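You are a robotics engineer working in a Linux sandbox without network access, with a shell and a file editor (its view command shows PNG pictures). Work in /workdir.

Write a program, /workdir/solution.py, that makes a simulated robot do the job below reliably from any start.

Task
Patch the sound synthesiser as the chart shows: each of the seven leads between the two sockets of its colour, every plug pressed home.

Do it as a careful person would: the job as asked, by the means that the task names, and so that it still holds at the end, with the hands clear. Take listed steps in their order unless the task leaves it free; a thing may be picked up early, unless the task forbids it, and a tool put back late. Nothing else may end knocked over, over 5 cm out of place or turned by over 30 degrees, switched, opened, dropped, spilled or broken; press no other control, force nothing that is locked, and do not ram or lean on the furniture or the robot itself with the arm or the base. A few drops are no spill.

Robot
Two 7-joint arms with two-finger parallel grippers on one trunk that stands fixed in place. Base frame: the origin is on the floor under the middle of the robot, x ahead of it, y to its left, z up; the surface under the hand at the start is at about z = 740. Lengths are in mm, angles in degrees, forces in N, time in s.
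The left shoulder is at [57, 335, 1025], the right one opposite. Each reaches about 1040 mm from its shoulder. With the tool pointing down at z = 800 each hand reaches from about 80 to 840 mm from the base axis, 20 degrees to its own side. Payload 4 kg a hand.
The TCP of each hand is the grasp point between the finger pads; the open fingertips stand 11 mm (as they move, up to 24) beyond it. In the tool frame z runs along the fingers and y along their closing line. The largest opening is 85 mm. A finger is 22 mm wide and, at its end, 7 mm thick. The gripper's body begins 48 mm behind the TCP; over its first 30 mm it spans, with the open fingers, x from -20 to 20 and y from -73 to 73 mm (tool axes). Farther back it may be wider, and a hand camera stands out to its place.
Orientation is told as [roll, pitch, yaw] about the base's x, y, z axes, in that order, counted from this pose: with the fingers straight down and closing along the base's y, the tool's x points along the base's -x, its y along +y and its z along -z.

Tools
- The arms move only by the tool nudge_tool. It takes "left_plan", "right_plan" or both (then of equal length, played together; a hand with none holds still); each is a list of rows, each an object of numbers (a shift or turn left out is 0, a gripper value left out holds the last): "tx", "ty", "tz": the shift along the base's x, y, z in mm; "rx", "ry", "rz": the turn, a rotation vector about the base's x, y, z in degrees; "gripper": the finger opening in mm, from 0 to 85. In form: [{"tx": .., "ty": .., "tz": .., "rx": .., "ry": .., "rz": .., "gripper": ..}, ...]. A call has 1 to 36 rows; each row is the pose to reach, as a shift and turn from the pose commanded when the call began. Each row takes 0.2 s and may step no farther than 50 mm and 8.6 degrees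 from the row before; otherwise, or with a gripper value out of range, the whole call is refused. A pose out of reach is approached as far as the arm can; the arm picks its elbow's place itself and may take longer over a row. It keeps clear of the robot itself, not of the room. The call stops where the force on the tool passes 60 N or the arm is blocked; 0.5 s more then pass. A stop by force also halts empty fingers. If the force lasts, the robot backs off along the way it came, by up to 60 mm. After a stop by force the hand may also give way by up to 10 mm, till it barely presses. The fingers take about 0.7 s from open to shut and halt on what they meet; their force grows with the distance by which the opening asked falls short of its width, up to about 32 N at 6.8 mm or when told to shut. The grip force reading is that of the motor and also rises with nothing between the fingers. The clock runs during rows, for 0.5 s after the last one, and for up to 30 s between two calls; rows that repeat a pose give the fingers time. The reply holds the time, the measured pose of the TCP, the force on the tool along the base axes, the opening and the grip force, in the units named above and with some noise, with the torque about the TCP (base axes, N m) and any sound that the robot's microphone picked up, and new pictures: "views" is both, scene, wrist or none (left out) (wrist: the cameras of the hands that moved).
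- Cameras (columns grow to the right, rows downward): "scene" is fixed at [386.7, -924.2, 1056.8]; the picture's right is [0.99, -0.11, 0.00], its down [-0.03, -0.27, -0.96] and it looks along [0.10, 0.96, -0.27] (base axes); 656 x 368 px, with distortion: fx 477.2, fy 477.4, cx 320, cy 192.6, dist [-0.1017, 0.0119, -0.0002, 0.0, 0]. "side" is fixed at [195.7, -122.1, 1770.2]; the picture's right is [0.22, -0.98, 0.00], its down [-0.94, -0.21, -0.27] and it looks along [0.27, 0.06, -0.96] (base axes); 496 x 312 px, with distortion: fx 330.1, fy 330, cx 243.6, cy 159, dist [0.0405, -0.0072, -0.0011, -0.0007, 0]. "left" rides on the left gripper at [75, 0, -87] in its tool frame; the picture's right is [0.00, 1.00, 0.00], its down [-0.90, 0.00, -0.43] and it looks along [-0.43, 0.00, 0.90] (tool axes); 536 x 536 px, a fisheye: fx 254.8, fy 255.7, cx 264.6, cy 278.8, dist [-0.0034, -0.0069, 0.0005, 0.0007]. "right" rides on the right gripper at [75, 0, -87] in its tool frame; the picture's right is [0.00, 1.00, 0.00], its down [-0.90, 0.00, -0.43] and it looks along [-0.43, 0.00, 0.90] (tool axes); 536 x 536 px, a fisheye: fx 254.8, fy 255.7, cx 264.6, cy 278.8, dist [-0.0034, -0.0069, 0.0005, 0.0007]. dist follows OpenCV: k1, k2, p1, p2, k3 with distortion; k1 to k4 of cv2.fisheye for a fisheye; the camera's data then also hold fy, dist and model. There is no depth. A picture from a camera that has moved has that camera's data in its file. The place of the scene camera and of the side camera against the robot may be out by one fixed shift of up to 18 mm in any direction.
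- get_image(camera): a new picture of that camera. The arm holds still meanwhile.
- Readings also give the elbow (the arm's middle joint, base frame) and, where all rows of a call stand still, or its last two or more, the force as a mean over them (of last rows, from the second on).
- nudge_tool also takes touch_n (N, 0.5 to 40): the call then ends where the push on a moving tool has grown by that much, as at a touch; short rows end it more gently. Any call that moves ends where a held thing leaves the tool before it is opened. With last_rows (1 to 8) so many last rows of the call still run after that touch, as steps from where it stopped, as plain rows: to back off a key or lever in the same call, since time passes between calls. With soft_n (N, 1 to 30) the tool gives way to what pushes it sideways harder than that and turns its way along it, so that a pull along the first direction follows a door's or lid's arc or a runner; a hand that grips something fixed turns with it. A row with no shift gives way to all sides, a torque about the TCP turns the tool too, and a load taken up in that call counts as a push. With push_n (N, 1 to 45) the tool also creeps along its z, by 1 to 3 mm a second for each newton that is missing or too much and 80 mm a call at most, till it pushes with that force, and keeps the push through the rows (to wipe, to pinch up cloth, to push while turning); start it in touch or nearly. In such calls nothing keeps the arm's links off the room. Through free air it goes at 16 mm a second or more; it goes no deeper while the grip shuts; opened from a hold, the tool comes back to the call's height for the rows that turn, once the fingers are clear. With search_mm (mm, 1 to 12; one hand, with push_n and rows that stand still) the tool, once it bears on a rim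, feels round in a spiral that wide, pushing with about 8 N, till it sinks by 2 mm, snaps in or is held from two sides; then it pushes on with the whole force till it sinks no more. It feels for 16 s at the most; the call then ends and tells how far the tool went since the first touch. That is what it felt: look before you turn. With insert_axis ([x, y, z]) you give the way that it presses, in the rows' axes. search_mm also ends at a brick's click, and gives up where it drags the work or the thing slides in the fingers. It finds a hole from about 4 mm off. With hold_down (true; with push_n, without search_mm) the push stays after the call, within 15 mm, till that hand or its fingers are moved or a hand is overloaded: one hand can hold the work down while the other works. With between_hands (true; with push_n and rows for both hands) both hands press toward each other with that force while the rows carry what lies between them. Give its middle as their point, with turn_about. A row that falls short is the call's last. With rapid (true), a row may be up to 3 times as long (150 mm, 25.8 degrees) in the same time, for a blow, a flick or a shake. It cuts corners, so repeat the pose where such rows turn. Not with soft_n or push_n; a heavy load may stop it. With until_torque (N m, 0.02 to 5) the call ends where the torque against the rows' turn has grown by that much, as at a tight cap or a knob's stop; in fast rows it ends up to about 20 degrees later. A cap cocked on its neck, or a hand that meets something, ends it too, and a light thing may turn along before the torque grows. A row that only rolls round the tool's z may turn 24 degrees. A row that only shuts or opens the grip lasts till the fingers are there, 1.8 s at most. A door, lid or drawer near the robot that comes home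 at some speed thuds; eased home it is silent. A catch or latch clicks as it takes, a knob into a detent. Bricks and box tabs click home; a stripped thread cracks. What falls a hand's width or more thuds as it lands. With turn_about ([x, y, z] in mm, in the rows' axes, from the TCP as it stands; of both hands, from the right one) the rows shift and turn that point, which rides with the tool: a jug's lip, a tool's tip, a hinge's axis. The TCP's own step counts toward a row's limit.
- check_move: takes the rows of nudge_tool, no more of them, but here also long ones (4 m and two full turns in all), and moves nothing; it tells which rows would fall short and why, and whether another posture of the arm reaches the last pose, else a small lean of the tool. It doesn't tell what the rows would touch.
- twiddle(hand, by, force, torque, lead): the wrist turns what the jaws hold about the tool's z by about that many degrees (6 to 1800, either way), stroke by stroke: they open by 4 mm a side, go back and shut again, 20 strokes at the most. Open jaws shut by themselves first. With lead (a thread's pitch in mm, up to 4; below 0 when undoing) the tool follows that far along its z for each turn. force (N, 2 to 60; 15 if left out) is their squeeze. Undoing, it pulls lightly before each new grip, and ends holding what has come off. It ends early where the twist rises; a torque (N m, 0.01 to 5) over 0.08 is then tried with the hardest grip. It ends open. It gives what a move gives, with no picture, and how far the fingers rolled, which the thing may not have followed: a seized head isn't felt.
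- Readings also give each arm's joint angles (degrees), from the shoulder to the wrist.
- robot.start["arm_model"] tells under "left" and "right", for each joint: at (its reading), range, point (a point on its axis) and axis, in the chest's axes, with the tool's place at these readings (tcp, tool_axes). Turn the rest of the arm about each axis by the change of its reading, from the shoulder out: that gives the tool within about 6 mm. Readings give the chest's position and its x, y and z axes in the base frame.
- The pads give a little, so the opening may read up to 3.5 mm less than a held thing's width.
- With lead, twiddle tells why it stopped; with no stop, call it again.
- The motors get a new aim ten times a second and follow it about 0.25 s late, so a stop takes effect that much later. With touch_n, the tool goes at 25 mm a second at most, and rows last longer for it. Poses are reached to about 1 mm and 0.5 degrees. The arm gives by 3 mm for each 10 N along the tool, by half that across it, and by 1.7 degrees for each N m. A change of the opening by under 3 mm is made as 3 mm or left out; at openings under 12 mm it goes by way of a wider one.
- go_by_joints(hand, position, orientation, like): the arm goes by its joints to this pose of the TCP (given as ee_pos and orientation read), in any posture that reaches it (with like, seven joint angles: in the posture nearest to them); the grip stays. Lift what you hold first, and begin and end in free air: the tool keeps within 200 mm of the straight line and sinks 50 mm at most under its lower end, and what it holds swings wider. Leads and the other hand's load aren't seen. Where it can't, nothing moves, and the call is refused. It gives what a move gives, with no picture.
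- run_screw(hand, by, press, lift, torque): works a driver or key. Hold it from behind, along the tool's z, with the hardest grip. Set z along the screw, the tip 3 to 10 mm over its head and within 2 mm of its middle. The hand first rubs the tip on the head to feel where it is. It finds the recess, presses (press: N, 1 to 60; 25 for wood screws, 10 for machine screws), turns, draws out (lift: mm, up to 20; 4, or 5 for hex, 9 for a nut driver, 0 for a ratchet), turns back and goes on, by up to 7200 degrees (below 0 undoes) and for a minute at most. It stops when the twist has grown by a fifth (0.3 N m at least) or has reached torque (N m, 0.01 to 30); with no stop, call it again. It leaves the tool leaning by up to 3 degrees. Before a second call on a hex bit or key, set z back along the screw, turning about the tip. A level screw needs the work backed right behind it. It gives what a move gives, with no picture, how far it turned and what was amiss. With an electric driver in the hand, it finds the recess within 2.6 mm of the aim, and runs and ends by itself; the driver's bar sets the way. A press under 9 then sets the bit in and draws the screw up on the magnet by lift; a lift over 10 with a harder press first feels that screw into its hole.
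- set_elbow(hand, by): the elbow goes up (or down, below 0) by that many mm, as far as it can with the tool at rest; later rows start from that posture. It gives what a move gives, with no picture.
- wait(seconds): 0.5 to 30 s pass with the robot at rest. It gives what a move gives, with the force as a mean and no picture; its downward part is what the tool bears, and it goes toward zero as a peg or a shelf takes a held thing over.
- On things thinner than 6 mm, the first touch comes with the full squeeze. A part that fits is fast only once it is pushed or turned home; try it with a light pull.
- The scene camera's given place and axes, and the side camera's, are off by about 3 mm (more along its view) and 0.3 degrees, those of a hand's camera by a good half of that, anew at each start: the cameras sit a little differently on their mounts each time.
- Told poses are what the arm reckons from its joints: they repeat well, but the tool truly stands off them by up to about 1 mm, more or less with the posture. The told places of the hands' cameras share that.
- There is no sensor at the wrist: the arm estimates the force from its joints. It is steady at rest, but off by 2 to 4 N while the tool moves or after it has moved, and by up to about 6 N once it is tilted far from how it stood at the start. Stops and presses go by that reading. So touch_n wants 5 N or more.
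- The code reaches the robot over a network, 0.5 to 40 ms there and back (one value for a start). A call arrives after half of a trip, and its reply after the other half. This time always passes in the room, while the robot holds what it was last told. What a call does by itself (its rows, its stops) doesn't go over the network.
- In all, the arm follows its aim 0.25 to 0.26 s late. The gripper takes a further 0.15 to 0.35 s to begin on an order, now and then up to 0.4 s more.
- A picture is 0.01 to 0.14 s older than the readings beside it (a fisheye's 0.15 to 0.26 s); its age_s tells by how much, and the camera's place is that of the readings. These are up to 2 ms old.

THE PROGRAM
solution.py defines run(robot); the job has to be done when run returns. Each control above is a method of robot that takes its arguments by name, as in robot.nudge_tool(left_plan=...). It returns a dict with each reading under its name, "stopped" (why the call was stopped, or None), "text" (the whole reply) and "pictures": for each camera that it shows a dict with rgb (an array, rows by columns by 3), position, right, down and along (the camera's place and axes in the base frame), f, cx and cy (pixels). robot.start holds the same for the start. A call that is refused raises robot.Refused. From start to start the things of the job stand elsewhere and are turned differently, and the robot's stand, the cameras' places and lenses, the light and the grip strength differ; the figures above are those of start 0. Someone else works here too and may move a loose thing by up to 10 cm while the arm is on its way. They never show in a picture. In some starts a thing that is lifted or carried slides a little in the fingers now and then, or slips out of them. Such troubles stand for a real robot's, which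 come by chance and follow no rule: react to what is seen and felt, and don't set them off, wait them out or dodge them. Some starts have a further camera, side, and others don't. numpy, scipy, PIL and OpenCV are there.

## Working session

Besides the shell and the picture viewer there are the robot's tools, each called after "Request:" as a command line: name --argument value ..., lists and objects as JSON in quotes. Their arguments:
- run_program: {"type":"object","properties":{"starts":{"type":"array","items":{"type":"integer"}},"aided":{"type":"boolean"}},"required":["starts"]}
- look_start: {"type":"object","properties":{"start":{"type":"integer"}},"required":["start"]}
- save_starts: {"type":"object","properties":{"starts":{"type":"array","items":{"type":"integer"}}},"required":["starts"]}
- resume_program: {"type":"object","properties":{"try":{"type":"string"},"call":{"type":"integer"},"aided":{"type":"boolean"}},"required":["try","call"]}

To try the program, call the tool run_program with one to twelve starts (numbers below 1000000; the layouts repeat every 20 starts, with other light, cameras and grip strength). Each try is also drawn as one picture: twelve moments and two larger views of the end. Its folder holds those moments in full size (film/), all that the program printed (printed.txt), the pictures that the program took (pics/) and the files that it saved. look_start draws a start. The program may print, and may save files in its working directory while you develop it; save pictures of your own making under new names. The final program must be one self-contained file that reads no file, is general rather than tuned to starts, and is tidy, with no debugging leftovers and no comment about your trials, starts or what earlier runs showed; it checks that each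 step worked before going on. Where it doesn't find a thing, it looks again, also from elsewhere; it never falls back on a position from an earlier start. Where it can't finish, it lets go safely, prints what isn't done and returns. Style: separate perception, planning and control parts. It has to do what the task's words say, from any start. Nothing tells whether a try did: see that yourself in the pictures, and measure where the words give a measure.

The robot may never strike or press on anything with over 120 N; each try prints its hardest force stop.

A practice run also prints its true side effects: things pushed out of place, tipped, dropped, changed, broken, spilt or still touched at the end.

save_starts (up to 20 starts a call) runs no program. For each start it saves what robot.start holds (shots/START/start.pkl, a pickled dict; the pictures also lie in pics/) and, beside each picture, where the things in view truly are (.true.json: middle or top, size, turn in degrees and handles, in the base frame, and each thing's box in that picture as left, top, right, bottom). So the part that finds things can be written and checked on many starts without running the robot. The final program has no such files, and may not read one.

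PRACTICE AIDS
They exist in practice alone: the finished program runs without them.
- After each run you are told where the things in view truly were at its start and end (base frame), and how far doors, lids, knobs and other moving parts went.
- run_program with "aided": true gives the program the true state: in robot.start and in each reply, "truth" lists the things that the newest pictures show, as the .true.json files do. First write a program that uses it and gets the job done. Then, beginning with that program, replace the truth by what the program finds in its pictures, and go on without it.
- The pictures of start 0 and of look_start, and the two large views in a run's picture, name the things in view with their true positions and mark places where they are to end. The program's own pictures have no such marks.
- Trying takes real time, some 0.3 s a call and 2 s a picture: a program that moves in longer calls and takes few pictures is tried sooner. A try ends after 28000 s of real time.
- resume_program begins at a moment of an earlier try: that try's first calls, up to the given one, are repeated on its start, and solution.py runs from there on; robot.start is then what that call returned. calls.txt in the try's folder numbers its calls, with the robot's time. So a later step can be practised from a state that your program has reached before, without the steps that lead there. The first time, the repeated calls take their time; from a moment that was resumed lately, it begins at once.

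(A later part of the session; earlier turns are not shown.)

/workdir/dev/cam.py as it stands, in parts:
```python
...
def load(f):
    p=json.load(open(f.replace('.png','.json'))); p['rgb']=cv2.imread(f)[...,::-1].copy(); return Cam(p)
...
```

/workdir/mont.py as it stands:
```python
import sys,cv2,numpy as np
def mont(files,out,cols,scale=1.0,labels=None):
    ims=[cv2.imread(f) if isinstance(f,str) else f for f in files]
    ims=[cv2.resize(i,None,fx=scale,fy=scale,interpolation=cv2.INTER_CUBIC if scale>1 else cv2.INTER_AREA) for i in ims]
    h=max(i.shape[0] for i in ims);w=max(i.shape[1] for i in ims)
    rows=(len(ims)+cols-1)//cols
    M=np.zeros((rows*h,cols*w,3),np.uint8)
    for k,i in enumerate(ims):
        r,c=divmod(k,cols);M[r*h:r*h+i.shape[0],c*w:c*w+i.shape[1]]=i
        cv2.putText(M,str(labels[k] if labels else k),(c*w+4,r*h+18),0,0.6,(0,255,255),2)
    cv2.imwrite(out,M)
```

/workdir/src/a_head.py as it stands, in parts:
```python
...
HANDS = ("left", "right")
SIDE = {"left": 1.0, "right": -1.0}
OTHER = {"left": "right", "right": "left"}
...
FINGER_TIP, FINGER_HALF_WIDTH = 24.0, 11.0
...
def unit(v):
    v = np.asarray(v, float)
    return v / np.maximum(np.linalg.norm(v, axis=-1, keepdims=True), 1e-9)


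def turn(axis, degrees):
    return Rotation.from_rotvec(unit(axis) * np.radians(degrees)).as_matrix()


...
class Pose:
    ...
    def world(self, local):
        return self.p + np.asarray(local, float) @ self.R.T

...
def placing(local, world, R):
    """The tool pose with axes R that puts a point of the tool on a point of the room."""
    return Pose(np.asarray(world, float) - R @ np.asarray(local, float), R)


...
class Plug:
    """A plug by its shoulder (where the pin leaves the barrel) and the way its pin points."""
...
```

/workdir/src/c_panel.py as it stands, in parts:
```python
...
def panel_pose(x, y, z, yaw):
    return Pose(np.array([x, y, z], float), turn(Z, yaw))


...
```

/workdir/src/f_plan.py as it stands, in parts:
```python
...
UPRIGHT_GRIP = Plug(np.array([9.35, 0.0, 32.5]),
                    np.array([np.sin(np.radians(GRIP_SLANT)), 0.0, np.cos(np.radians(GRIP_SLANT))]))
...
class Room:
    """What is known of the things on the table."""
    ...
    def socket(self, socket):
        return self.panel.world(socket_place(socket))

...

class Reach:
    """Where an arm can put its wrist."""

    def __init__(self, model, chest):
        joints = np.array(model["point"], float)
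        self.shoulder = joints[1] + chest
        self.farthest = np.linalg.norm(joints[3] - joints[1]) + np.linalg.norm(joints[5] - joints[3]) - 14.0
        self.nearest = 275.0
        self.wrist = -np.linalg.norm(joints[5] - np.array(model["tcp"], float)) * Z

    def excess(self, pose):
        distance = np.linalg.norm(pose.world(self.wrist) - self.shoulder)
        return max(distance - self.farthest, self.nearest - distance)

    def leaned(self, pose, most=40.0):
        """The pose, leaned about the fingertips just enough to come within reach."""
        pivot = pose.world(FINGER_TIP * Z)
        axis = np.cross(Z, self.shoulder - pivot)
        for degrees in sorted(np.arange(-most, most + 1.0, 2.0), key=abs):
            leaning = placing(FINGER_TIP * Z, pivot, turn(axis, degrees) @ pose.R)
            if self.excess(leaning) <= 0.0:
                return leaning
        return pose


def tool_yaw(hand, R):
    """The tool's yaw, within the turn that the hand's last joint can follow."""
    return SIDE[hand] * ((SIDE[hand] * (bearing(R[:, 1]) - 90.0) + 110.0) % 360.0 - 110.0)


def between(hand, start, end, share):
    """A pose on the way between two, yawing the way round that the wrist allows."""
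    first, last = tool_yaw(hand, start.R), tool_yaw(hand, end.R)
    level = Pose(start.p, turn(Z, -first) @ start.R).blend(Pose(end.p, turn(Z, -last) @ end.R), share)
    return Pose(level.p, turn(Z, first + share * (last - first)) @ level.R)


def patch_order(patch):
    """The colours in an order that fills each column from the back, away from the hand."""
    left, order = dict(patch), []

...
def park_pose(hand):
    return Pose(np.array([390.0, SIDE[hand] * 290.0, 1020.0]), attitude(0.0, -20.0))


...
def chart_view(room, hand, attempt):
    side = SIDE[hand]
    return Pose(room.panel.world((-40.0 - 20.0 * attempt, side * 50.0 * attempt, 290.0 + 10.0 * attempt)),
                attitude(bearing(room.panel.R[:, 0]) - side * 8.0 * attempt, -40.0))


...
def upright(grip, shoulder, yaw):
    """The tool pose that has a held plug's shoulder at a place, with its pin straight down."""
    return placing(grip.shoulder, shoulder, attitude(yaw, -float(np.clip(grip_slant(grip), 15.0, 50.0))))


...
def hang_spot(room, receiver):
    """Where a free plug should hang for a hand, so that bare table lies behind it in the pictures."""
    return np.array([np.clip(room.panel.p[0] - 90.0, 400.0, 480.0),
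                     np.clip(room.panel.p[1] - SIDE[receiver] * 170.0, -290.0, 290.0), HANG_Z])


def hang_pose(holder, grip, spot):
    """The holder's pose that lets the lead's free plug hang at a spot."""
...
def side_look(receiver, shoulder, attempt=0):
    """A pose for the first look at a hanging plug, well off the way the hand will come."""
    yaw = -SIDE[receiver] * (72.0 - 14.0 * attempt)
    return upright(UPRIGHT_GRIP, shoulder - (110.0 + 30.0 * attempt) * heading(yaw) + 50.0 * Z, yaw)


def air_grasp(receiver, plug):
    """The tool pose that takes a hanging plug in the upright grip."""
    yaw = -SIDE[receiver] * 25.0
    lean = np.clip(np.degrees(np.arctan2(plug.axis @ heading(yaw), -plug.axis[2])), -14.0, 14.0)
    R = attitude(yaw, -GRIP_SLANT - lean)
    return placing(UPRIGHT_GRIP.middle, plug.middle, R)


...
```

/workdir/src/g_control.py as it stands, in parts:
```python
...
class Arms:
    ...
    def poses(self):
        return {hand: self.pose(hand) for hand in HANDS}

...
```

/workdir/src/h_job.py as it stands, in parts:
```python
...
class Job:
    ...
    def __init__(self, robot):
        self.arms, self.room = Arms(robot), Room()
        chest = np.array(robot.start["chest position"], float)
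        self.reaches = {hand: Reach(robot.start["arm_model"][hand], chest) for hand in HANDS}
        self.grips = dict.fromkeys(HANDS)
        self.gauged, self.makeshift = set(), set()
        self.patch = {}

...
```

```bash
cd /workdir && cat dev/off.py | head -40; cat > dev/k1.py <<'E'
exec(open('dev/off.py').read())
from scipy.spatial.transform import Rotation as Rot
class Arm:
    def __init__(s,model,chest):
        s.at=np.radians(model['at']); s.lim=np.radians(model['range']); s.pt=np.array(model['point'])+chest
        s.ax=np.array(model['axis']); s.ax/=np.linalg.norm(s.ax,axis=1)[:,None]
        s.tcp=np.array(model['tcp'])+chest; s.R=np.array(model['tool_axes']).T
    def fk(s,q):
        Rs=Rot.from_rotvec(s.ax*(q-s.at)[:,None]).as_matrix(); R=np.eye(3); t=np.zeros(3); P=[];A=[]
        for i in range(7):
            P.append(R@s.pt[i]+t); A.append(R@s.ax[i]); t=t+R@(s.pt[i]-Rs[i]@s.pt[i]); R=R@Rs[i]
        return R@s.tcp+t,R@s.R,np.array(P),np.array(A)
    def ik(s,p,R,q,it=60,lam=1e-3):
        q=q.copy()
        for _ in range(it):
            pp,RR,P,A=s.fk(q); e=np.r_[(p-pp)/300,Rot.from_matrix(R@RR.T).as_rotvec()]
            if np.linalg.norm(e)<1e-3: break
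            J=np.r_[np.cross(A,pp-P).T/300,A.T]
            e*=min(1,0.3/np.linalg.norm(e))
            q=np.clip(q+J.T@np.linalg.solve(J@J.T+lam*np.eye(6),e),s.lim[:,0],s.lim[:,1])
        return q,np.linalg.norm(e)
if __name__=='__main__':
  import pickle
  for s in (0,5,7):
    L=pickle.load(open(f'runs/012_start{s}/log.pkl','rb')); st=L[0][2]
    arms={h:Arm(st['arm_model'][h],np.array(st['chest position'])) for h in HANDS}
    prev=st
    for i,(n,a,o) in enumerate(L[:70]):
        if 'left_ee_pos' not in o: continue
        if n=='nudge_tool':
            for h in HANDS:
                if h+'_plan' in a and len(a[h+'_plan'])>3:
                    q=np.radians(prev[h+'_joint angles']); q0=q.copy(); p0,R0=arms[h].fk(q)[:2]
                    for r in a[h+'_plan']:
                        q,e=arms[h].ik(p0+[r.get(k,0) for k in('tx','ty','tz')],Rot.from_rotvec([r.get(k,0) for k in('rx','ry','rz')],degrees=True).as_matrix()@R0,q)
                    d=np.degrees(q)-o[h+'_joint angles']
                    if np.abs(np.degrees(q0)-o[h+'_joint angles']).max()>15 and i<56: print(s,i,h[0],np.round(o[h+'_joint angles']).astype(int),d.round().astype(int),f'{e:.2f}','SHORT' if h+' hand out of' in o['text'] else '')
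        prev=o
E
python3 dev/k1.py | awk 'NR%2==0' | head -60
```

```text
import pickle,glob,json,time,sys,os
sys.path.insert(0,'/workdir')
from mont import mont
for _f in sorted(glob.glob('/workdir/src/*.py')): exec(compile(open(_f).read(),_f,'exec'))
np.set_printoptions(precision=2,suppress=True,linewidth=200)
def tpose(o,h): return Pose(np.array(o[h+'_ee_pos'],float),Rotation.from_euler('xyz',o[h+'_orientation'],degrees=True).as_matrix()@TOOL_DOWN)
def startview(i,h,mount=CAMERA_IN_TOOL):
    s=pickle.load(open(f'/workdir/shots/{i}/start.pkl','rb')); return View(s['pictures'][h],tpose(s,h),s[h+'_width'],mount)
def logviews(run):
    log=pickle.load(open(glob.glob(f'/workdir/runs/{run}*')[0]+'/log.pkl','rb')); last=None; out=[]
    for n,k,o in log:
        if 'left_ee_pos' in o: last=o
        for h,p in o.get('pictures',{}).items():
            if np.ndim(p['rgb'])<3: p['rgb']=cv2.imdecode(p['rgb'],1)
            if h in HANDS and last: out.append((h,p,tpose(last,h),last[h+'_width'],last))
    return out
def bgr(v,g=1): return np.ascontiguousarray(np.clip((v.rgb/255)**g*255,0,255).astype(np.uint8)[...,::-1])
def dots(im,uv,s=1,col=(0,0,255),r=1):
    for u in np.reshape(uv,(-1,2)): cv2.circle(im,tuple(int(a) for a in np.round(((u+.5)*s-.5)*8)),r*8,col,-1,cv2.LINE_AA,3)
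def runviews(run):
    d=glob.glob(f'/workdir/runs/{run}*')[0]; i=int(d.split('start')[-1])
    M={}; L=logviews(run)
    for h in HANDS:
        f=[x for x in L if x[0]==h and x[4].get('arm_model')]
        if f: M[h]=camera_mount([View(*f[0][1:4])]); continue
        if os.path.exists(f'/workdir/shots/{i}/start.pkl'): M[h]=camera_mount([startview(i,h)])
    return [(h,View(p,T,w,M[h]),o) for h,p,T,w,o in L]
def truths(i):
    T={}
    for f in glob.glob(f'/workdir/shots/{i}/pics/*.true.json'):
        for t in json.load(open(f))['things']:
            T.setdefault(t['name'],{})[tuple(t['centre'])]=t
    return {k:list(v.values()) for k,v in T.items()}
def zoom(v,pt,half=60,s=4,g=1):
    c=np.round(v.project(pt)).astype(int); im=cv2.copyMakeBorder(bgr(v,g),half,half,half,half,0)
    c=np.clip(c,0,535)
    return cv2.resize(im[c[1]:c[1]+2*half,c[0]:c[0]+2*half],None,fx=s,fy=s,interpolation=cv2.INTER_CUBIC),c-half
0 1 r [-17  -8 -23 122  -1  46 174] [-1  0 -1  0 -1  0  1] 0.00 
0 3 r [-18  30 -23  81  12  72 174] [ 2 -1  3  0 -1  0  1] 0.00 
0 6 r [-21  -8 -27 122  -2  46 175] [3 0 3 0 0 0 0] 0.00 
0 13 l [ -4  51 -46  43  34  95  83] [ 0  0 -1  0  1  0  0] 0.00 
0 14 r [149 -43  96 118  52  32 174] [ 0  1  1  0 -1 -1  1] 0.00 
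0 17 r [153 -66  74 118  77  60 154] [ -3   9   8   0  -7 -12   5] 0.00 
0 20 r [154 -70  71 118  79  65 152] [ -3   7   7   0  -6 -10   4] 0.00 
0 23 r [152 -64  76 118  76  56 154] [ 0  0  0  0 -1  0  0] 0.00 
0 26 r [152 -62  78 118  73  54 156] [0 1 0 0 0 0 0] 0.00 
0 29 r [151 -61  79 118  73  53 156] [ 0  0  0  0 -1  0  0] 0.00 
0 32 r [152 -64  76 118  75  57 155] [0 0 0 0 0 0 0] 0.00 
0 35 r [152 -62  78 117  73  55 156] [ 0  0  0  0  0 -1  0] 0.00 
0 38 l [-13  51 -53 105  52  52 115] [ 0 -1  1  0 -1 -1  1] 0.00 
0 41 l [ -83   24 -115  121   38   56  131] [-6 -4 -1  0 -6 -3  6] 0.00 
0 43 r [151 -52 111 122  64  56  50] [0 0 0 0 0 0 0] 0.00 
0 49 l [  0  45 -71 101  59  35 159] [0 0 0 0 0 0 1] 0.00 
0 51 l [ 54  32 -21  94  57  43  96] [-10   4 -17   0  10   7  -6] 0.00 
0 55 r [174 -54  87 114  89  64 109] [ 0  1  1  0 -1 -2  0] 0.00 
5 1 r [ 121   18  132  124  -22   51 -158] [-166  -29 -177   -2   12   -4  -17] 0.00 
5 3 r [  34   31   66   95  -29   74 -142] [122 -51  97  -1  35  -7 -32] 0.00 
5 6 r [ 112   23  129  124  -30   54 -149] [ 4 -3  1  0  4 -2 -5] 0.00 
5 14 l [ 34 -10 -14  93  10  74 150] [1 0 1 0 0 0 1] 0.00 
5 16 r [ 176   -8  136  134  -30    7 -135] [ -2   1   7  -2  73  17 -40] 0.30 SHORT
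5 19 r [ 176   -7  134  133   -7    7 -162] [ -2   0   7  -4  49  20 -12] 0.30 SHORT
5 22 r [ 176   -8  133  133   -3    7 -167] [-2  1  8 -4 45 20 -8] 0.30 SHORT
5 25 r [ 176   -7  132  133    5    7 -177] [-1  1  8 -4 36 20  2] 0.30 SHORT
5 28 r [ 177   -7  133  133    0    7 -171] [-2  0  7 -4 41 20 -4] 0.30 SHORT
5 31 r [ 176   -8  133  133    1    7 -172] [-2  1  9 -4 40 20 -3] 0.30 SHORT
5 34 r [ 176   -9  133  133   -2    6 -168] [-2  1  9 -4 43 20 -7] 0.30 SHORT
5 37 r [ 175   -8  131  133    3    7 -174] [ 0  1  9 -4 38 20 -1] 0.30 SHORT
5 38 r [ 120   18  132  124  -22   51 -158] [13 -4  7  0  7 -3 -8] 0.00 
5 41 l [ 10  -8   0 122   5  46 167] [0 0 0 0 0 0 1] 0.00 
5 43 r [  63   81  108  133  -71   97 -172] [0 0 0 0 0 1 0] 0.00 
5 49 l [ 17  33 -51 104  42  24 163] [  5  -3   9   0 -15  -3  12] 0.00 
5 51 l [ 82  32   9  93  38  37 102] [-11   1 -18  -1  12   6  -8] 0.00 
5 55 r [ 114   35   93  125  -77   43 -112] [ -6  26  21   0 -10  36   4] 0.00 
7 1 r [ -9  -8 -16 122   0  46 173] [-1  0 -1  0  0  0  0] 0.00 
7 3 r [ -2  26 -17  86   8  69 163] [ 0  0 -1  0  0  0  0] 0.00 
7 6 r [ -8  -1 -18 116   3  49 169] [-1 -7  2  6 -3 -3  4] 0.00 
7 7 r [ -2  26 -18  86   9  69 162] [0 0 0 0 0 0 0] 0.00 
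7 10 r [ -9  -1 -19 116   4  49 168] [-1 -7  2  6 -4 -4  5] 0.00 
7 11 r [ -3  26 -19  86   8  69 163] [ 0  0  0  0  1  0 -1] 0.00 
7 14 r [-10  -1 -20 116   3  49 169] [-1 -7  2  6 -4 -3  5] 0.00 
7 15 r [ -3  26 -20  86   9  70 162] [0 0 0 0 0 0 0] 0.00 
7 18 r [-11  -1 -21 116   3  48 169] [-1 -7  2  6 -3 -3  4] 0.00 
7 19 r [ -4  26 -21  86  10  70 162] [0 0 0 0 0 0 0] 0.00 
7 22 r [-12   0 -22 116   3  49 169] [-1 -7  2  6 -4 -4  5] 0.00 
7 23 r [ -3  26 -20  86   9  69 162] [-1  0 -2  0  1  1  0] 0.00 
7 26 r [-11  -1 -20 116   3  49 169] [-1 -7  2  6 -3 -3  4] 0.00 
7 27 r [ -3  26 -20  86  10  69 162] [0 0 0 0 0 0 0] 0.00 
7 30 r [-11   3 -22 113   4  50 168] [ -2 -11   2   9  -5  -5   6] 0.00 
7 31 r [ -4  27 -21  86  10  70 161] [-1  0  0  0  0 -1  0] 0.00 
7 34 r [-13  -1 -22 116   3  48 169] [-1 -7  2  6 -3 -3  4] 0.00 
7 35 r [ -4  27 -22  86  10  70 161] [ 0  0  0  0  0 -1  0] 0.00 
7 38 r [-14  -1 -23 116   3  49 169] [-1 -7  2  6 -4 -3  5] 0.00 
7 39 r [ 17  23 -11 109   6  48  62] [-5  1 -7  0  4  0 -4] 0.00 
7 47 l [ 87  56 104 120 -88  95 -72] [0 0 0 0 0 0 0] 0.00 
7 49 l [ 110   36   65  114  -46   22 -171] [  4  43  47  -3 -41  53  18] 0.00 SHORT
7 54 l [ 112   36   68  114  -46   24 -170] [ 2  4  3 -2 -1  3 -5] 0.00 SHORT
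```

```bash
cd /workdir && python3 - <<'E'
import pickle,numpy as np
for s in range(20):
    o=pickle.load(open(f'shots/{s}/start.pkl','rb'))
    print(s,*[f"{np.round(o[h+'_ee_pos']).astype(int)} {np.round(o[h+'_joint angles']).astype(int)}" for h in ('left','right')])
E
sed -n 1,60p runs/012_start5/printed.txt | grep -v "fell short" | head -40
```

```text
0 [ 415  199 1098] [-32  27 -81  86  26  90 132] [ 500 -214 1005] [-20  33 -57  85  28  77 140]
1 [528 133 999] [  2  34 -36  76  20  77 141] [ 470 -273 1037] [-39  37 -81  89  37  86 136]
2 [ 481  254 1046] [141 -46  84  88  46  95 126] [ 418 -192 1098] [-17  15 -50  85  12  85 147]
3 [ 433  154 1075] [  8  16 -23  84   6  81 149] [ 470 -273 1007] [-39  40 -82  93  40  83 133]
4 [ 505  202 1020] [ -8  27 -37  82  16  76 150] [ 431 -161 1073] [ -7  18 -44  85  13  82 143]
5 [ 516  171 1034] [  3  27 -26  77  12  79 151] [ 517 -349 1001] [  35   30   60   88  -27   77 -152]
6 [ 453   76 1060] [ 20  23 -19  76   7  82 141] [ 522 -297 1013] [-31  34 -59  83  29  80 150]
7 [ 486  397 1006] [  20   21   40   92  -14   72 -157] [ 448 -105 1080] [ 12  21 -27  77  10  84 141]
8 [ 528  265 1030] [-20  30 -46  79  22  80 154] [ 508 -194 1046] [-13  30 -50  77  23  83 144]
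9 [ 533  105 1006] [  7  35 -33  71  19  79 141] [ 464 -284 1089] [-40  30 -78  82  29  90 145]
10 [507 198 993] [-10  30 -42  85  21  73 146] [ 475 -265  999] [-35  36 -73  93  35  78 137]
11 [ 436  147 1077] [  8  16 -24  83   7  82 148] [ 503 -205 1057] [-14  28 -49  77  21  84 146]
12 [ 484  312 1048] [-42  34 -75  86  33  86 146] [ 433 -157 1095] [ -8  19 -46  81  13  86 142]
13 [ 441  132 1098] [  7  18 -30  77   9  87 144] [ 476 -261  997] [-34  36 -73  92  35  78 137]
14 [ 442  130 1050] [  8  19 -27  84   9  78 144] [ 493 -230  999] [-23  32 -58  88  28  75 142]
15 [ 526  357 1015] [-40  38 -66  82  34  83 154] [ 450  -96 1055] [ 15  22 -24  79   9  80 141]
16 [ 412  204 1093] [-34  27 -83  87  27  89 132] [ 479 -257 1078] [-34  34 -78  81  33  91 139]
17 [ 514  371 1016] [  29   27   53   86  -22   77 -154] [ 538  -77 1012] [ 15  36 -24  66  14  81 142]
18 [ 512  182 1036] [ -6  29 -40  77  18  80 147] [ 516 -364 1042] [  33   28   61   83  -25   83 -152]
19 [ 531  114 1012] [  8  33 -30  71  16  79 143] [ 461 -425 1016] [  26   21   56   95  -18   74 -147]
[2|6]    read_chart {'red': [(0, 0), (1, 0)], 'yellow': [(1, 1), (2, 0)], 'orange': [(2, 1), (3, 0)], 'blue': [(0, 1), (3, 1)], 'purple': [(3, 2), (4, 0)], 'green': [(1, 2), (4, 1)], 'white': [(4, 2), (5, 0)]} [ 700.5 -174.1  739.8]
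[2|6] survey ['red', 'yellow', 'orange', 'blue', 'purple', 'green', 'white']
[5|10] pick_up red
[12|22]    close_on left w 11.2 f 34.4 [14.  -0.  19.9] 90 at [530.1 143.  745.5]
[13|25] hand_over red left
[15|30]    hanging_plug 1 0.99 off [-20.2  -2.7 -33.3] tilt 11 err [  5.6  25.8 -18.4] tilt 9
[16|32] hand_over red left
[18|34]    hanging_plug 1 0.96 off [-13.4  -9.1 -17.4] tilt 6 err [ 0.8 -2.2  1.6] tilt 4
[19|36] hand_over red left
[21|39]    hanging_plug 1 0.99 off [-12.3  -5.4 -19.4] tilt 4 err [ 1.8  1.3 -0.4] tilt 4
[22|40] hand_over red left
[24|43]    hanging_plug 1 0.99 off [-13.5  -9.2 -17.2] tilt 2 err [ 0.4 -3.2  1.8] tilt 4
[25|44] hand_over red left
[27|47]    hanging_plug 1 0.96 off [-13.5 -10.7 -16.3] tilt 8 err [ 0.6 -3.3  2.6] tilt 4
[28|48] hand_over red left
[30|51]    hanging_plug 1 0.97 off [-12.   -2.1 -21.6] tilt 6 err [ 2.1  4.8 -2.7] tilt 4
[31|52] hand_over red left
[33|55]    hanging_plug 1 0.98 off [-11.1   0.1 -22.8] tilt 6 err [ 3.1  7.  -3.8] tilt 4
[34|56] hand_over red left
[36|59]    hanging_plug 1 0.99 off [-13.7  -9.4 -17.2] tilt 4 err [ 0.4 -2.8  1.7] tilt 4
[37|60] put_down
[40|67] pick_up yellow
[47|76]    close_on right w 11.2 f 34.8 [14.  -0.  21.9] 90 at [ 356.2 -263.2  745.5]
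[48|78] hand_over yellow right
[50|82]    hanging_plug 1 0.98 off [-13.9  33.6 -16.7] tilt 3 err [ 0.1 -2.6 -3.7] tilt 8
[52|85]    hanging_plug 2 0.79 off [  7.  -17.9 -14.5] tilt 4 err [ 2.5 -0.4 -1.2] tilt 4
[54|88]    close_on left w 10.8 f 34.9 [ 9.7  0.  33. ] 35 at [ 401.4 -259.3  874.8]
[54|88] hand_over yellow left
[59|97]    hanging_plug 1 0.97 off [-17.6  -1.1 -25.4] tilt 7 err [ 3.7  9.1 -5.5] tilt 20
[61|100]    hanging_plug 2 0.92 off [ -3.3 -10.1  -9.3] tilt 19 err [ 1.9  0.3 -1.3] tilt 20
[63|104]    close_on right w 11.2 f 34.8 [ 8.8 -0.  32.1] 35 at [390.2  59.2 870.5]
[63|104] gauge yellow ['left', 'right']
[66|107]    held_plug 2 0.92 [ 9.7  0.  33. ] 34.8 -> [11.7 -0.1 32.8] 58.5 tilt 23.9 err [ 1.4 -1.  -1.4] tilt 7
[69|109]    held_plug 2 0.62 [ 8.8 -0.  32.1] 35.1 -> [ 9.3  0.2 31. ] 34.4 tilt 0.6 err [-0.8 -0.7  1.2] tilt 3
[69|109] hand_over yellow right
[74|117]    hanging_plug 1 0.93 off [-70.  -59.4 -11.4] tilt 19 err [  0.4 -68.5 -27.9] tilt 42
[76|119]    hanging_plug 2 0.75 off [-2.3 36.3  6.1] tilt 32 err [11.   1.7 -7.5] tilt 44
yellow lead: the left fingers shut to 0.0 mm, not on a plug
[80|125] hand_over yellow right
[82|128]    hanging_plug 1 0.93 off [-64.5 -71.4 -25.6] tilt 19 err [  2.1 -71.7 -32.1] tilt 40
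```

View /workdir/runs/012_start5/film.png

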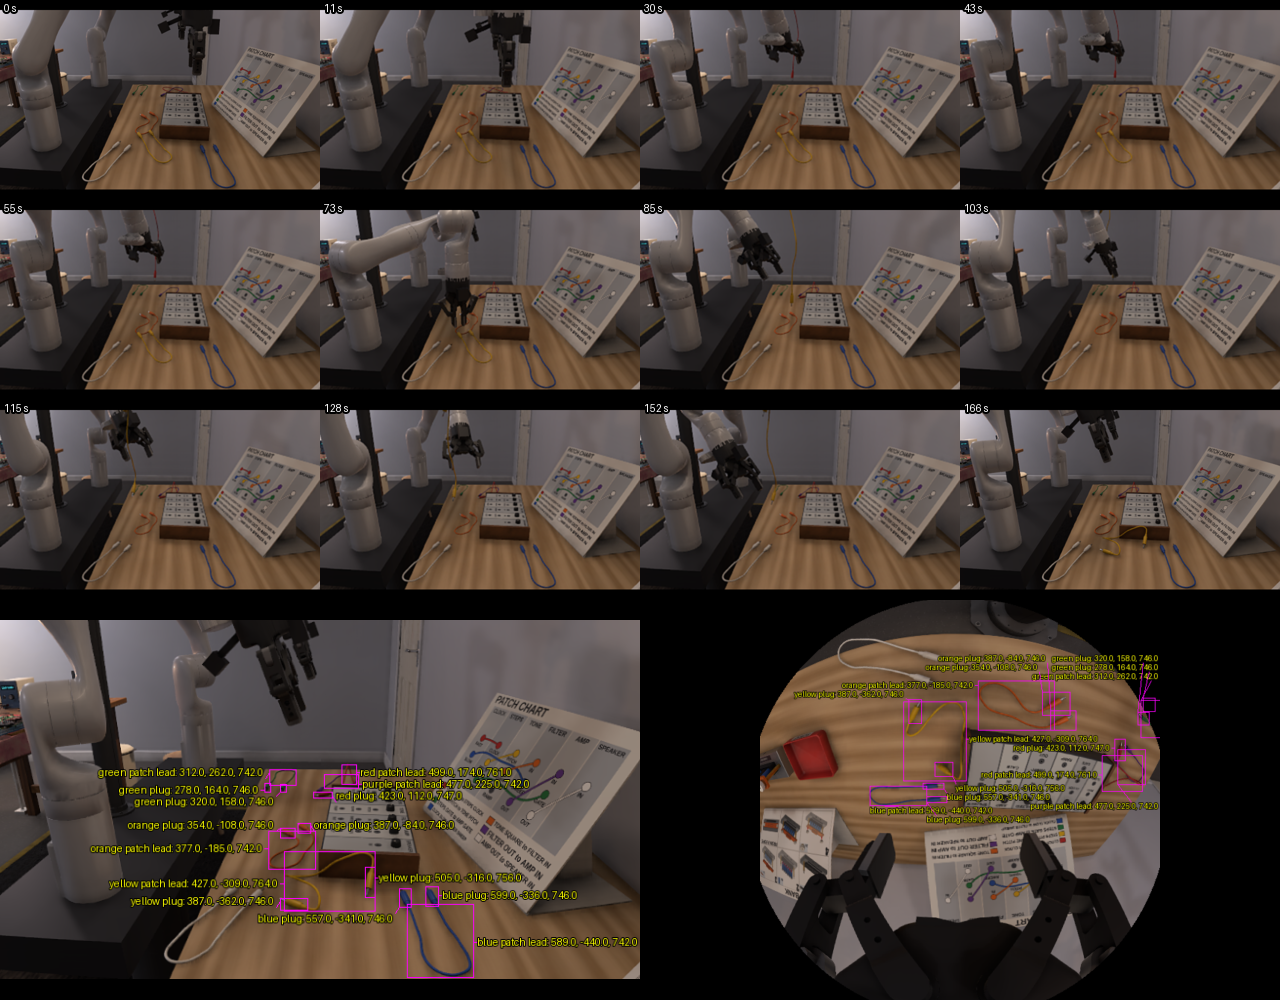

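```bash
cd /workdir && python3 - <<'E'
import re
s=open('src/f_plan.py').read()
a=s.index('class Reach:'); b=s.index('def tool_yaw')
new='''class Reach:
    """An arm's joints: where it can put its tool, and in which posture."""

    USUAL = np.radians([-30.0, 40.0, -70.0, 90.0, 40.0, 75.0, 120.0])

    def __init__(self, hand, model, chest):
        self.side = SIDE[hand]
        self.zero, self.limits = np.radians(model["at"]), np.radians(model["range"])
        self.points, self.axes = np.array(model["point"], float) + chest, unit(model["axis"])
        self.tool = Pose(np.array(model["tcp"], float) + chest, np.array(model["tool_axes"], float).T)
        self.shoulder, elbow, wrist = self.points[[1, 3, 5]]
        self.upper, self.fore = np.linalg.norm(elbow - self.shoulder), np.linalg.norm(wrist - elbow)
        self.wrist = -np.linalg.norm(wrist - self.tool.p) * Z

    def excess(self, pose):
        """How far the wrist of a pose lies out of reach; below 0 within it."""
        distance = np.linalg.norm(pose.world(self.wrist) - self.shoulder)
        return max(distance - (self.upper + self.fore - 14.0), 275.0 - distance)

    def leaned(self, pose, most=40.0):
        """The pose, leaned about the fingertips just enough to come within reach."""
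        pivot = pose.world(FINGER_TIP * Z)
        axis = np.cross(Z, self.shoulder - pivot)
        for degrees in sorted(np.arange(-most, most + 1.0, 2.0), key=abs):
            leaning = placing(FINGER_TIP * Z, pivot, turn(axis, degrees) @ pose.R)
            if self.excess(leaning) <= 0.0:
                return leaning
        return pose

    def _chain(self, joints):
        link, points, axes = Pose(np.zeros(3), np.eye(3)), [], []
        for point, axis, R in zip(self.points, self.axes, Rotation.from_rotvec(self.axes * (joints - self.zero)[:, None]).as_matrix()):
            points.append(link.world(point))
            axes.append(link.R @ axis)
            link = Pose(link.world(point - R @ point), link.R @ R)
        return Pose(link.world(self.tool.p), link.R @ self.tool.R), np.array(points), np.array(axes)

    def _solve(self, joints, pose, elbow=None):
        """Joints for a pose by the least motion, as the robot's own control has it, and the error left."""
        for _ in range(40):
            tool, points, axes = self._chain(joints)
            error = np.r_[(pose.p - tool.p) / 300.0, Rotation.from_matrix(pose.R @ tool.R.T).as_rotvec()]
            slopes = np.r_[np.cross(axes, tool.p - points).T / 300.0, axes.T]
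            left = np.linalg.norm(error)
            if elbow is not None:
                error = np.r_[error, (elbow - points[3]) / 600.0]
                slopes = np.r_[slopes, (np.cross(axes, points[3] - points) * (np.arange(7) < 3)[:, None]).T / 600.0]
            if np.linalg.norm(error) < (0.003 if elbow is None else 0.02):
                break
            error *= min(1.0, 0.3 / np.linalg.norm(error))
            for _ in range(2):
                step = np.linalg.solve(slopes.T @ slopes + 0.001 * np.eye(7), slopes.T @ error)
                slopes = slopes * ((joints + step > self.limits[:, 0]) & (joints + step < self.limits[:, 1]))
            joints = np.clip(joints + step, *self.limits.T)
        return joints, left

    def posture(self, pose, swivel):
        """Joints for a pose with the elbow swung out to the arm's own side by so many degrees."""
        line = pose.world(self.wrist) - self.shoulder
        distance = np.linalg.norm(line)
        along = min((self.upper ** 2 - self.fore ** 2 + distance ** 2) / (2 * distance), self.upper)
        outward = turn(line, -self.side * swivel) @ unit(np.cross(np.cross(line, Z), line))
        joints = self.USUAL.copy()
        joints[6] -= np.radians(self.side * tool_yaw(self.side, pose.R))
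        return self._solve(joints, pose, self.shoulder + along * unit(line) + np.sqrt(self.upper ** 2 - along ** 2) * outward)

    def ease(self, joints, poses):
        """How many degrees a posture has to spare, at the worst, as the tool follows these poses."""
        worst = np.inf
        for pose in poses:
            joints, error = self._solve(joints, pose)
            q = np.degrees(joints)
            worst = min(worst, q[1] - 8.0, 150.0 - abs(q[0]), 160.0 - abs(q[2]), q[4] + 25.0, q[5] - 8.0,
                        122.0 - q[5], q[6] + 110.0, 30.0 - 1500.0 * error)
        return worst


'''
s=s[:a]+new+s[b:]
s=s.replace("joints[6] -= np.radians(self.side * tool_yaw(self.side, pose.R))","joints[6] -= np.radians(self.side * tool_yaw(self.hand, pose.R))").replace("self.side = SIDE[hand]\n        self.zero","self.hand, self.side = hand, SIDE[hand]\n        self.zero")
open('src/f_plan.py','w').write(s)
s=open('src/h_job.py').read()
s=s.replace('Reach(robot.start["arm_model"][hand], chest)','Reach(hand, robot.start["arm_model"][hand], chest)')
open('src/h_job.py','w').write(s)
E
cat > dev/k2.py <<'E'
exec(open('dev/off.py').read())
st=pickle.load(open('shots/0/start.pkl','rb'))
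R={h:Reach(h,st['arm_model'][h],np.array(st['chest position'])) for h in HANDS}
np.set_printoptions(precision=0)
for pp in ([560,-70,785,0],[440,-160,785,0],[610,60,785,0]):
  room=Room(panel_pose(*pp)); print('panel',pp)
  for h in HANDS:
    spot=hang_spot(room,h); spot2=hang_spot(room,OTHER[h]); tg=Plug(np.array([14,0,19.]),X)
    P=dict(park=park_pose(h),chart=chart_view(room,h,0),hang1=hang_pose(h,tg,spot2),hang2=hang_pose(h,UPRIGHT_GRIP,spot2),side=side_look(h,spot),air=air_grasp(h,Plug(spot,-Z)),
       sock=upright(UPRIGHT_GRIP,room.socket((3,2) if h=='left' else (1,2)),-SIDE[h]*18))
    if pp[0]!=560 and h=='right' and pp[0]==440 or pp[0]==610 and h=='left': continue
    for n,p in P.items():
        print(h[0],n.ljust(6),*[f"{np.degrees(q).round().astype(int)}{'' if e<0.03 else '!'}" for q,e in (R[h].posture(p,s) for s in (20,40,60))])
E
python3 dev/k2.py
```

```text
panel [560, -70, 785, 0]
l park   [ -95   17 -118  121   29   51  142] [ -76   29 -115  121   45   62  123] [ -63   41 -119  121   55   76  109]
l chart  [ 35  29 -35  81  58  66  94] [ 23  38 -62  81  74  80  88] [ 19  49 -82  81  88  94  85]
l hang1  [ -67   14 -119   90   26   76  147] [ -47   24 -118   90   40   84  133] [ -35   34 -122   90   51   95  121]
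l hang2  [-20  14 -69  77  16  90 154] [-25  24 -90  77  30  96 141] [ -21   35 -104   77   42  104  129]
l side   [ 12  32 -47 103  34  22 175]! [  3  41 -63 101  49  30 167] [ -2  53 -82 101  71  45 152]
l air    [ 50  45 -26  80  62  45  99] [ 39  52 -50  80  80  59  93] [ 33  62 -70  79  94  74  92]
l sock   [ 35  47 -26 101  90  35  70] [ 22  56 -49 101  99  53  72] [ 15  67 -68 101 107  70  76]
r park   [ -95   17 -118  121   29   51  142] [ -76   28 -115  121   45   62  123] [ -63   41 -119  121   55   76  109]
r chart  [  1  19 -57 101  60  56  97] [ -8  32 -81 101  74  72  89] [ -8  45 -96 101  84  90  85]
r hang1  [-107   21 -139   97   21   75  165]! [ -93   26 -133   96   27   78  162] [ -76   34 -133   96   40   87  147]
r hang2  [ -72   14 -100   84   15   90  173] [ -63   24 -106   84   26   94  161] [ -54   34 -114   84   37  102  148]
r side   [-18  29 -66 120  42  18 175]! [-25  38 -77 116  48  27 175]! [-27  51 -89 115  63  40 164]
r air    [ 32  34 -34 106  76  37  87] [ 19  44 -60 105  88  54  83] [ 13  57 -78 105  97  72  82]
r sock   [ 25  43 -28 114 105  33  59] [ 11  53 -52 114 107  51  67] [  4  65 -70 114 111  69  74]
panel [440, -160, 785, 0]
l park   [ -95   17 -118  121   29   51  142] [ -76   29 -115  121   45   62  123] [ -63   41 -119  121   55   76  109]
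l chart  [ 56  33 -31  75  57  78  84] [ 45  41 -58  74  73  91  78] [ 40  50 -79  74  88 104  76]
l hang1  [ -32   13 -108   88   32   82  125] [ -18   23 -111   88   45   91  112] [  -7   33 -117   88   56  103  101]
l hang2  [  3  14 -64  76  18  92 136] [ -4  24 -87  76  32  98 124] [  -1   35 -102   76   44  106  112]
l side   [ 27  29 -38 103  25  20 175] [ 13  40 -64 103  62  32 145] [  9  53 -83 103  79  49 136]
l air    [ 60  47 -25  75  61  51  95] [ 49  54 -49  75  79  64  89] [ 44  63 -69  74  94  78  88]
l sock   [ 54  48 -25  97  81  45  65] [ 42  57 -48  97  93  62  63] [ 35  68 -67  96 103  79  65]
panel [610, 60, 785, 0]
r park   [ -95   17 -118  121   29   51  142] [ -76   28 -115  121   45   62  123] [ -63   41 -119  121   55   76  109]
r chart  [ 33  31 -32  77  58  64 100] [ 21  40 -59  77  74  76  94] [ 16  50 -80  76  89  90  91]
r hang1  [ -68   14 -118   90   25   75  150] [ -49   24 -117   90   39   83  135] [ -37   34 -122   90   51   94  124]
r hang2  [-21  14 -67  76  16  90 156] [-26  24 -89  76  30  96 143] [ -23   35 -103   76   42  104  131]
r side   [ 10  33 -49 103  35  22 175]! [  1  41 -63 101  47  30 170] [ -4  54 -82 101  70  45 154]
r air    [ 48  45 -26  81  62  44 100] [ 37  52 -51  81  80  58  94] [ 31  62 -71  80  95  73  93]
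r sock   [ 37  52 -24  87  79  35  85] [ 26  59 -47  87  93  51  84] [ 19  70 -66  87 104  67  86]
```

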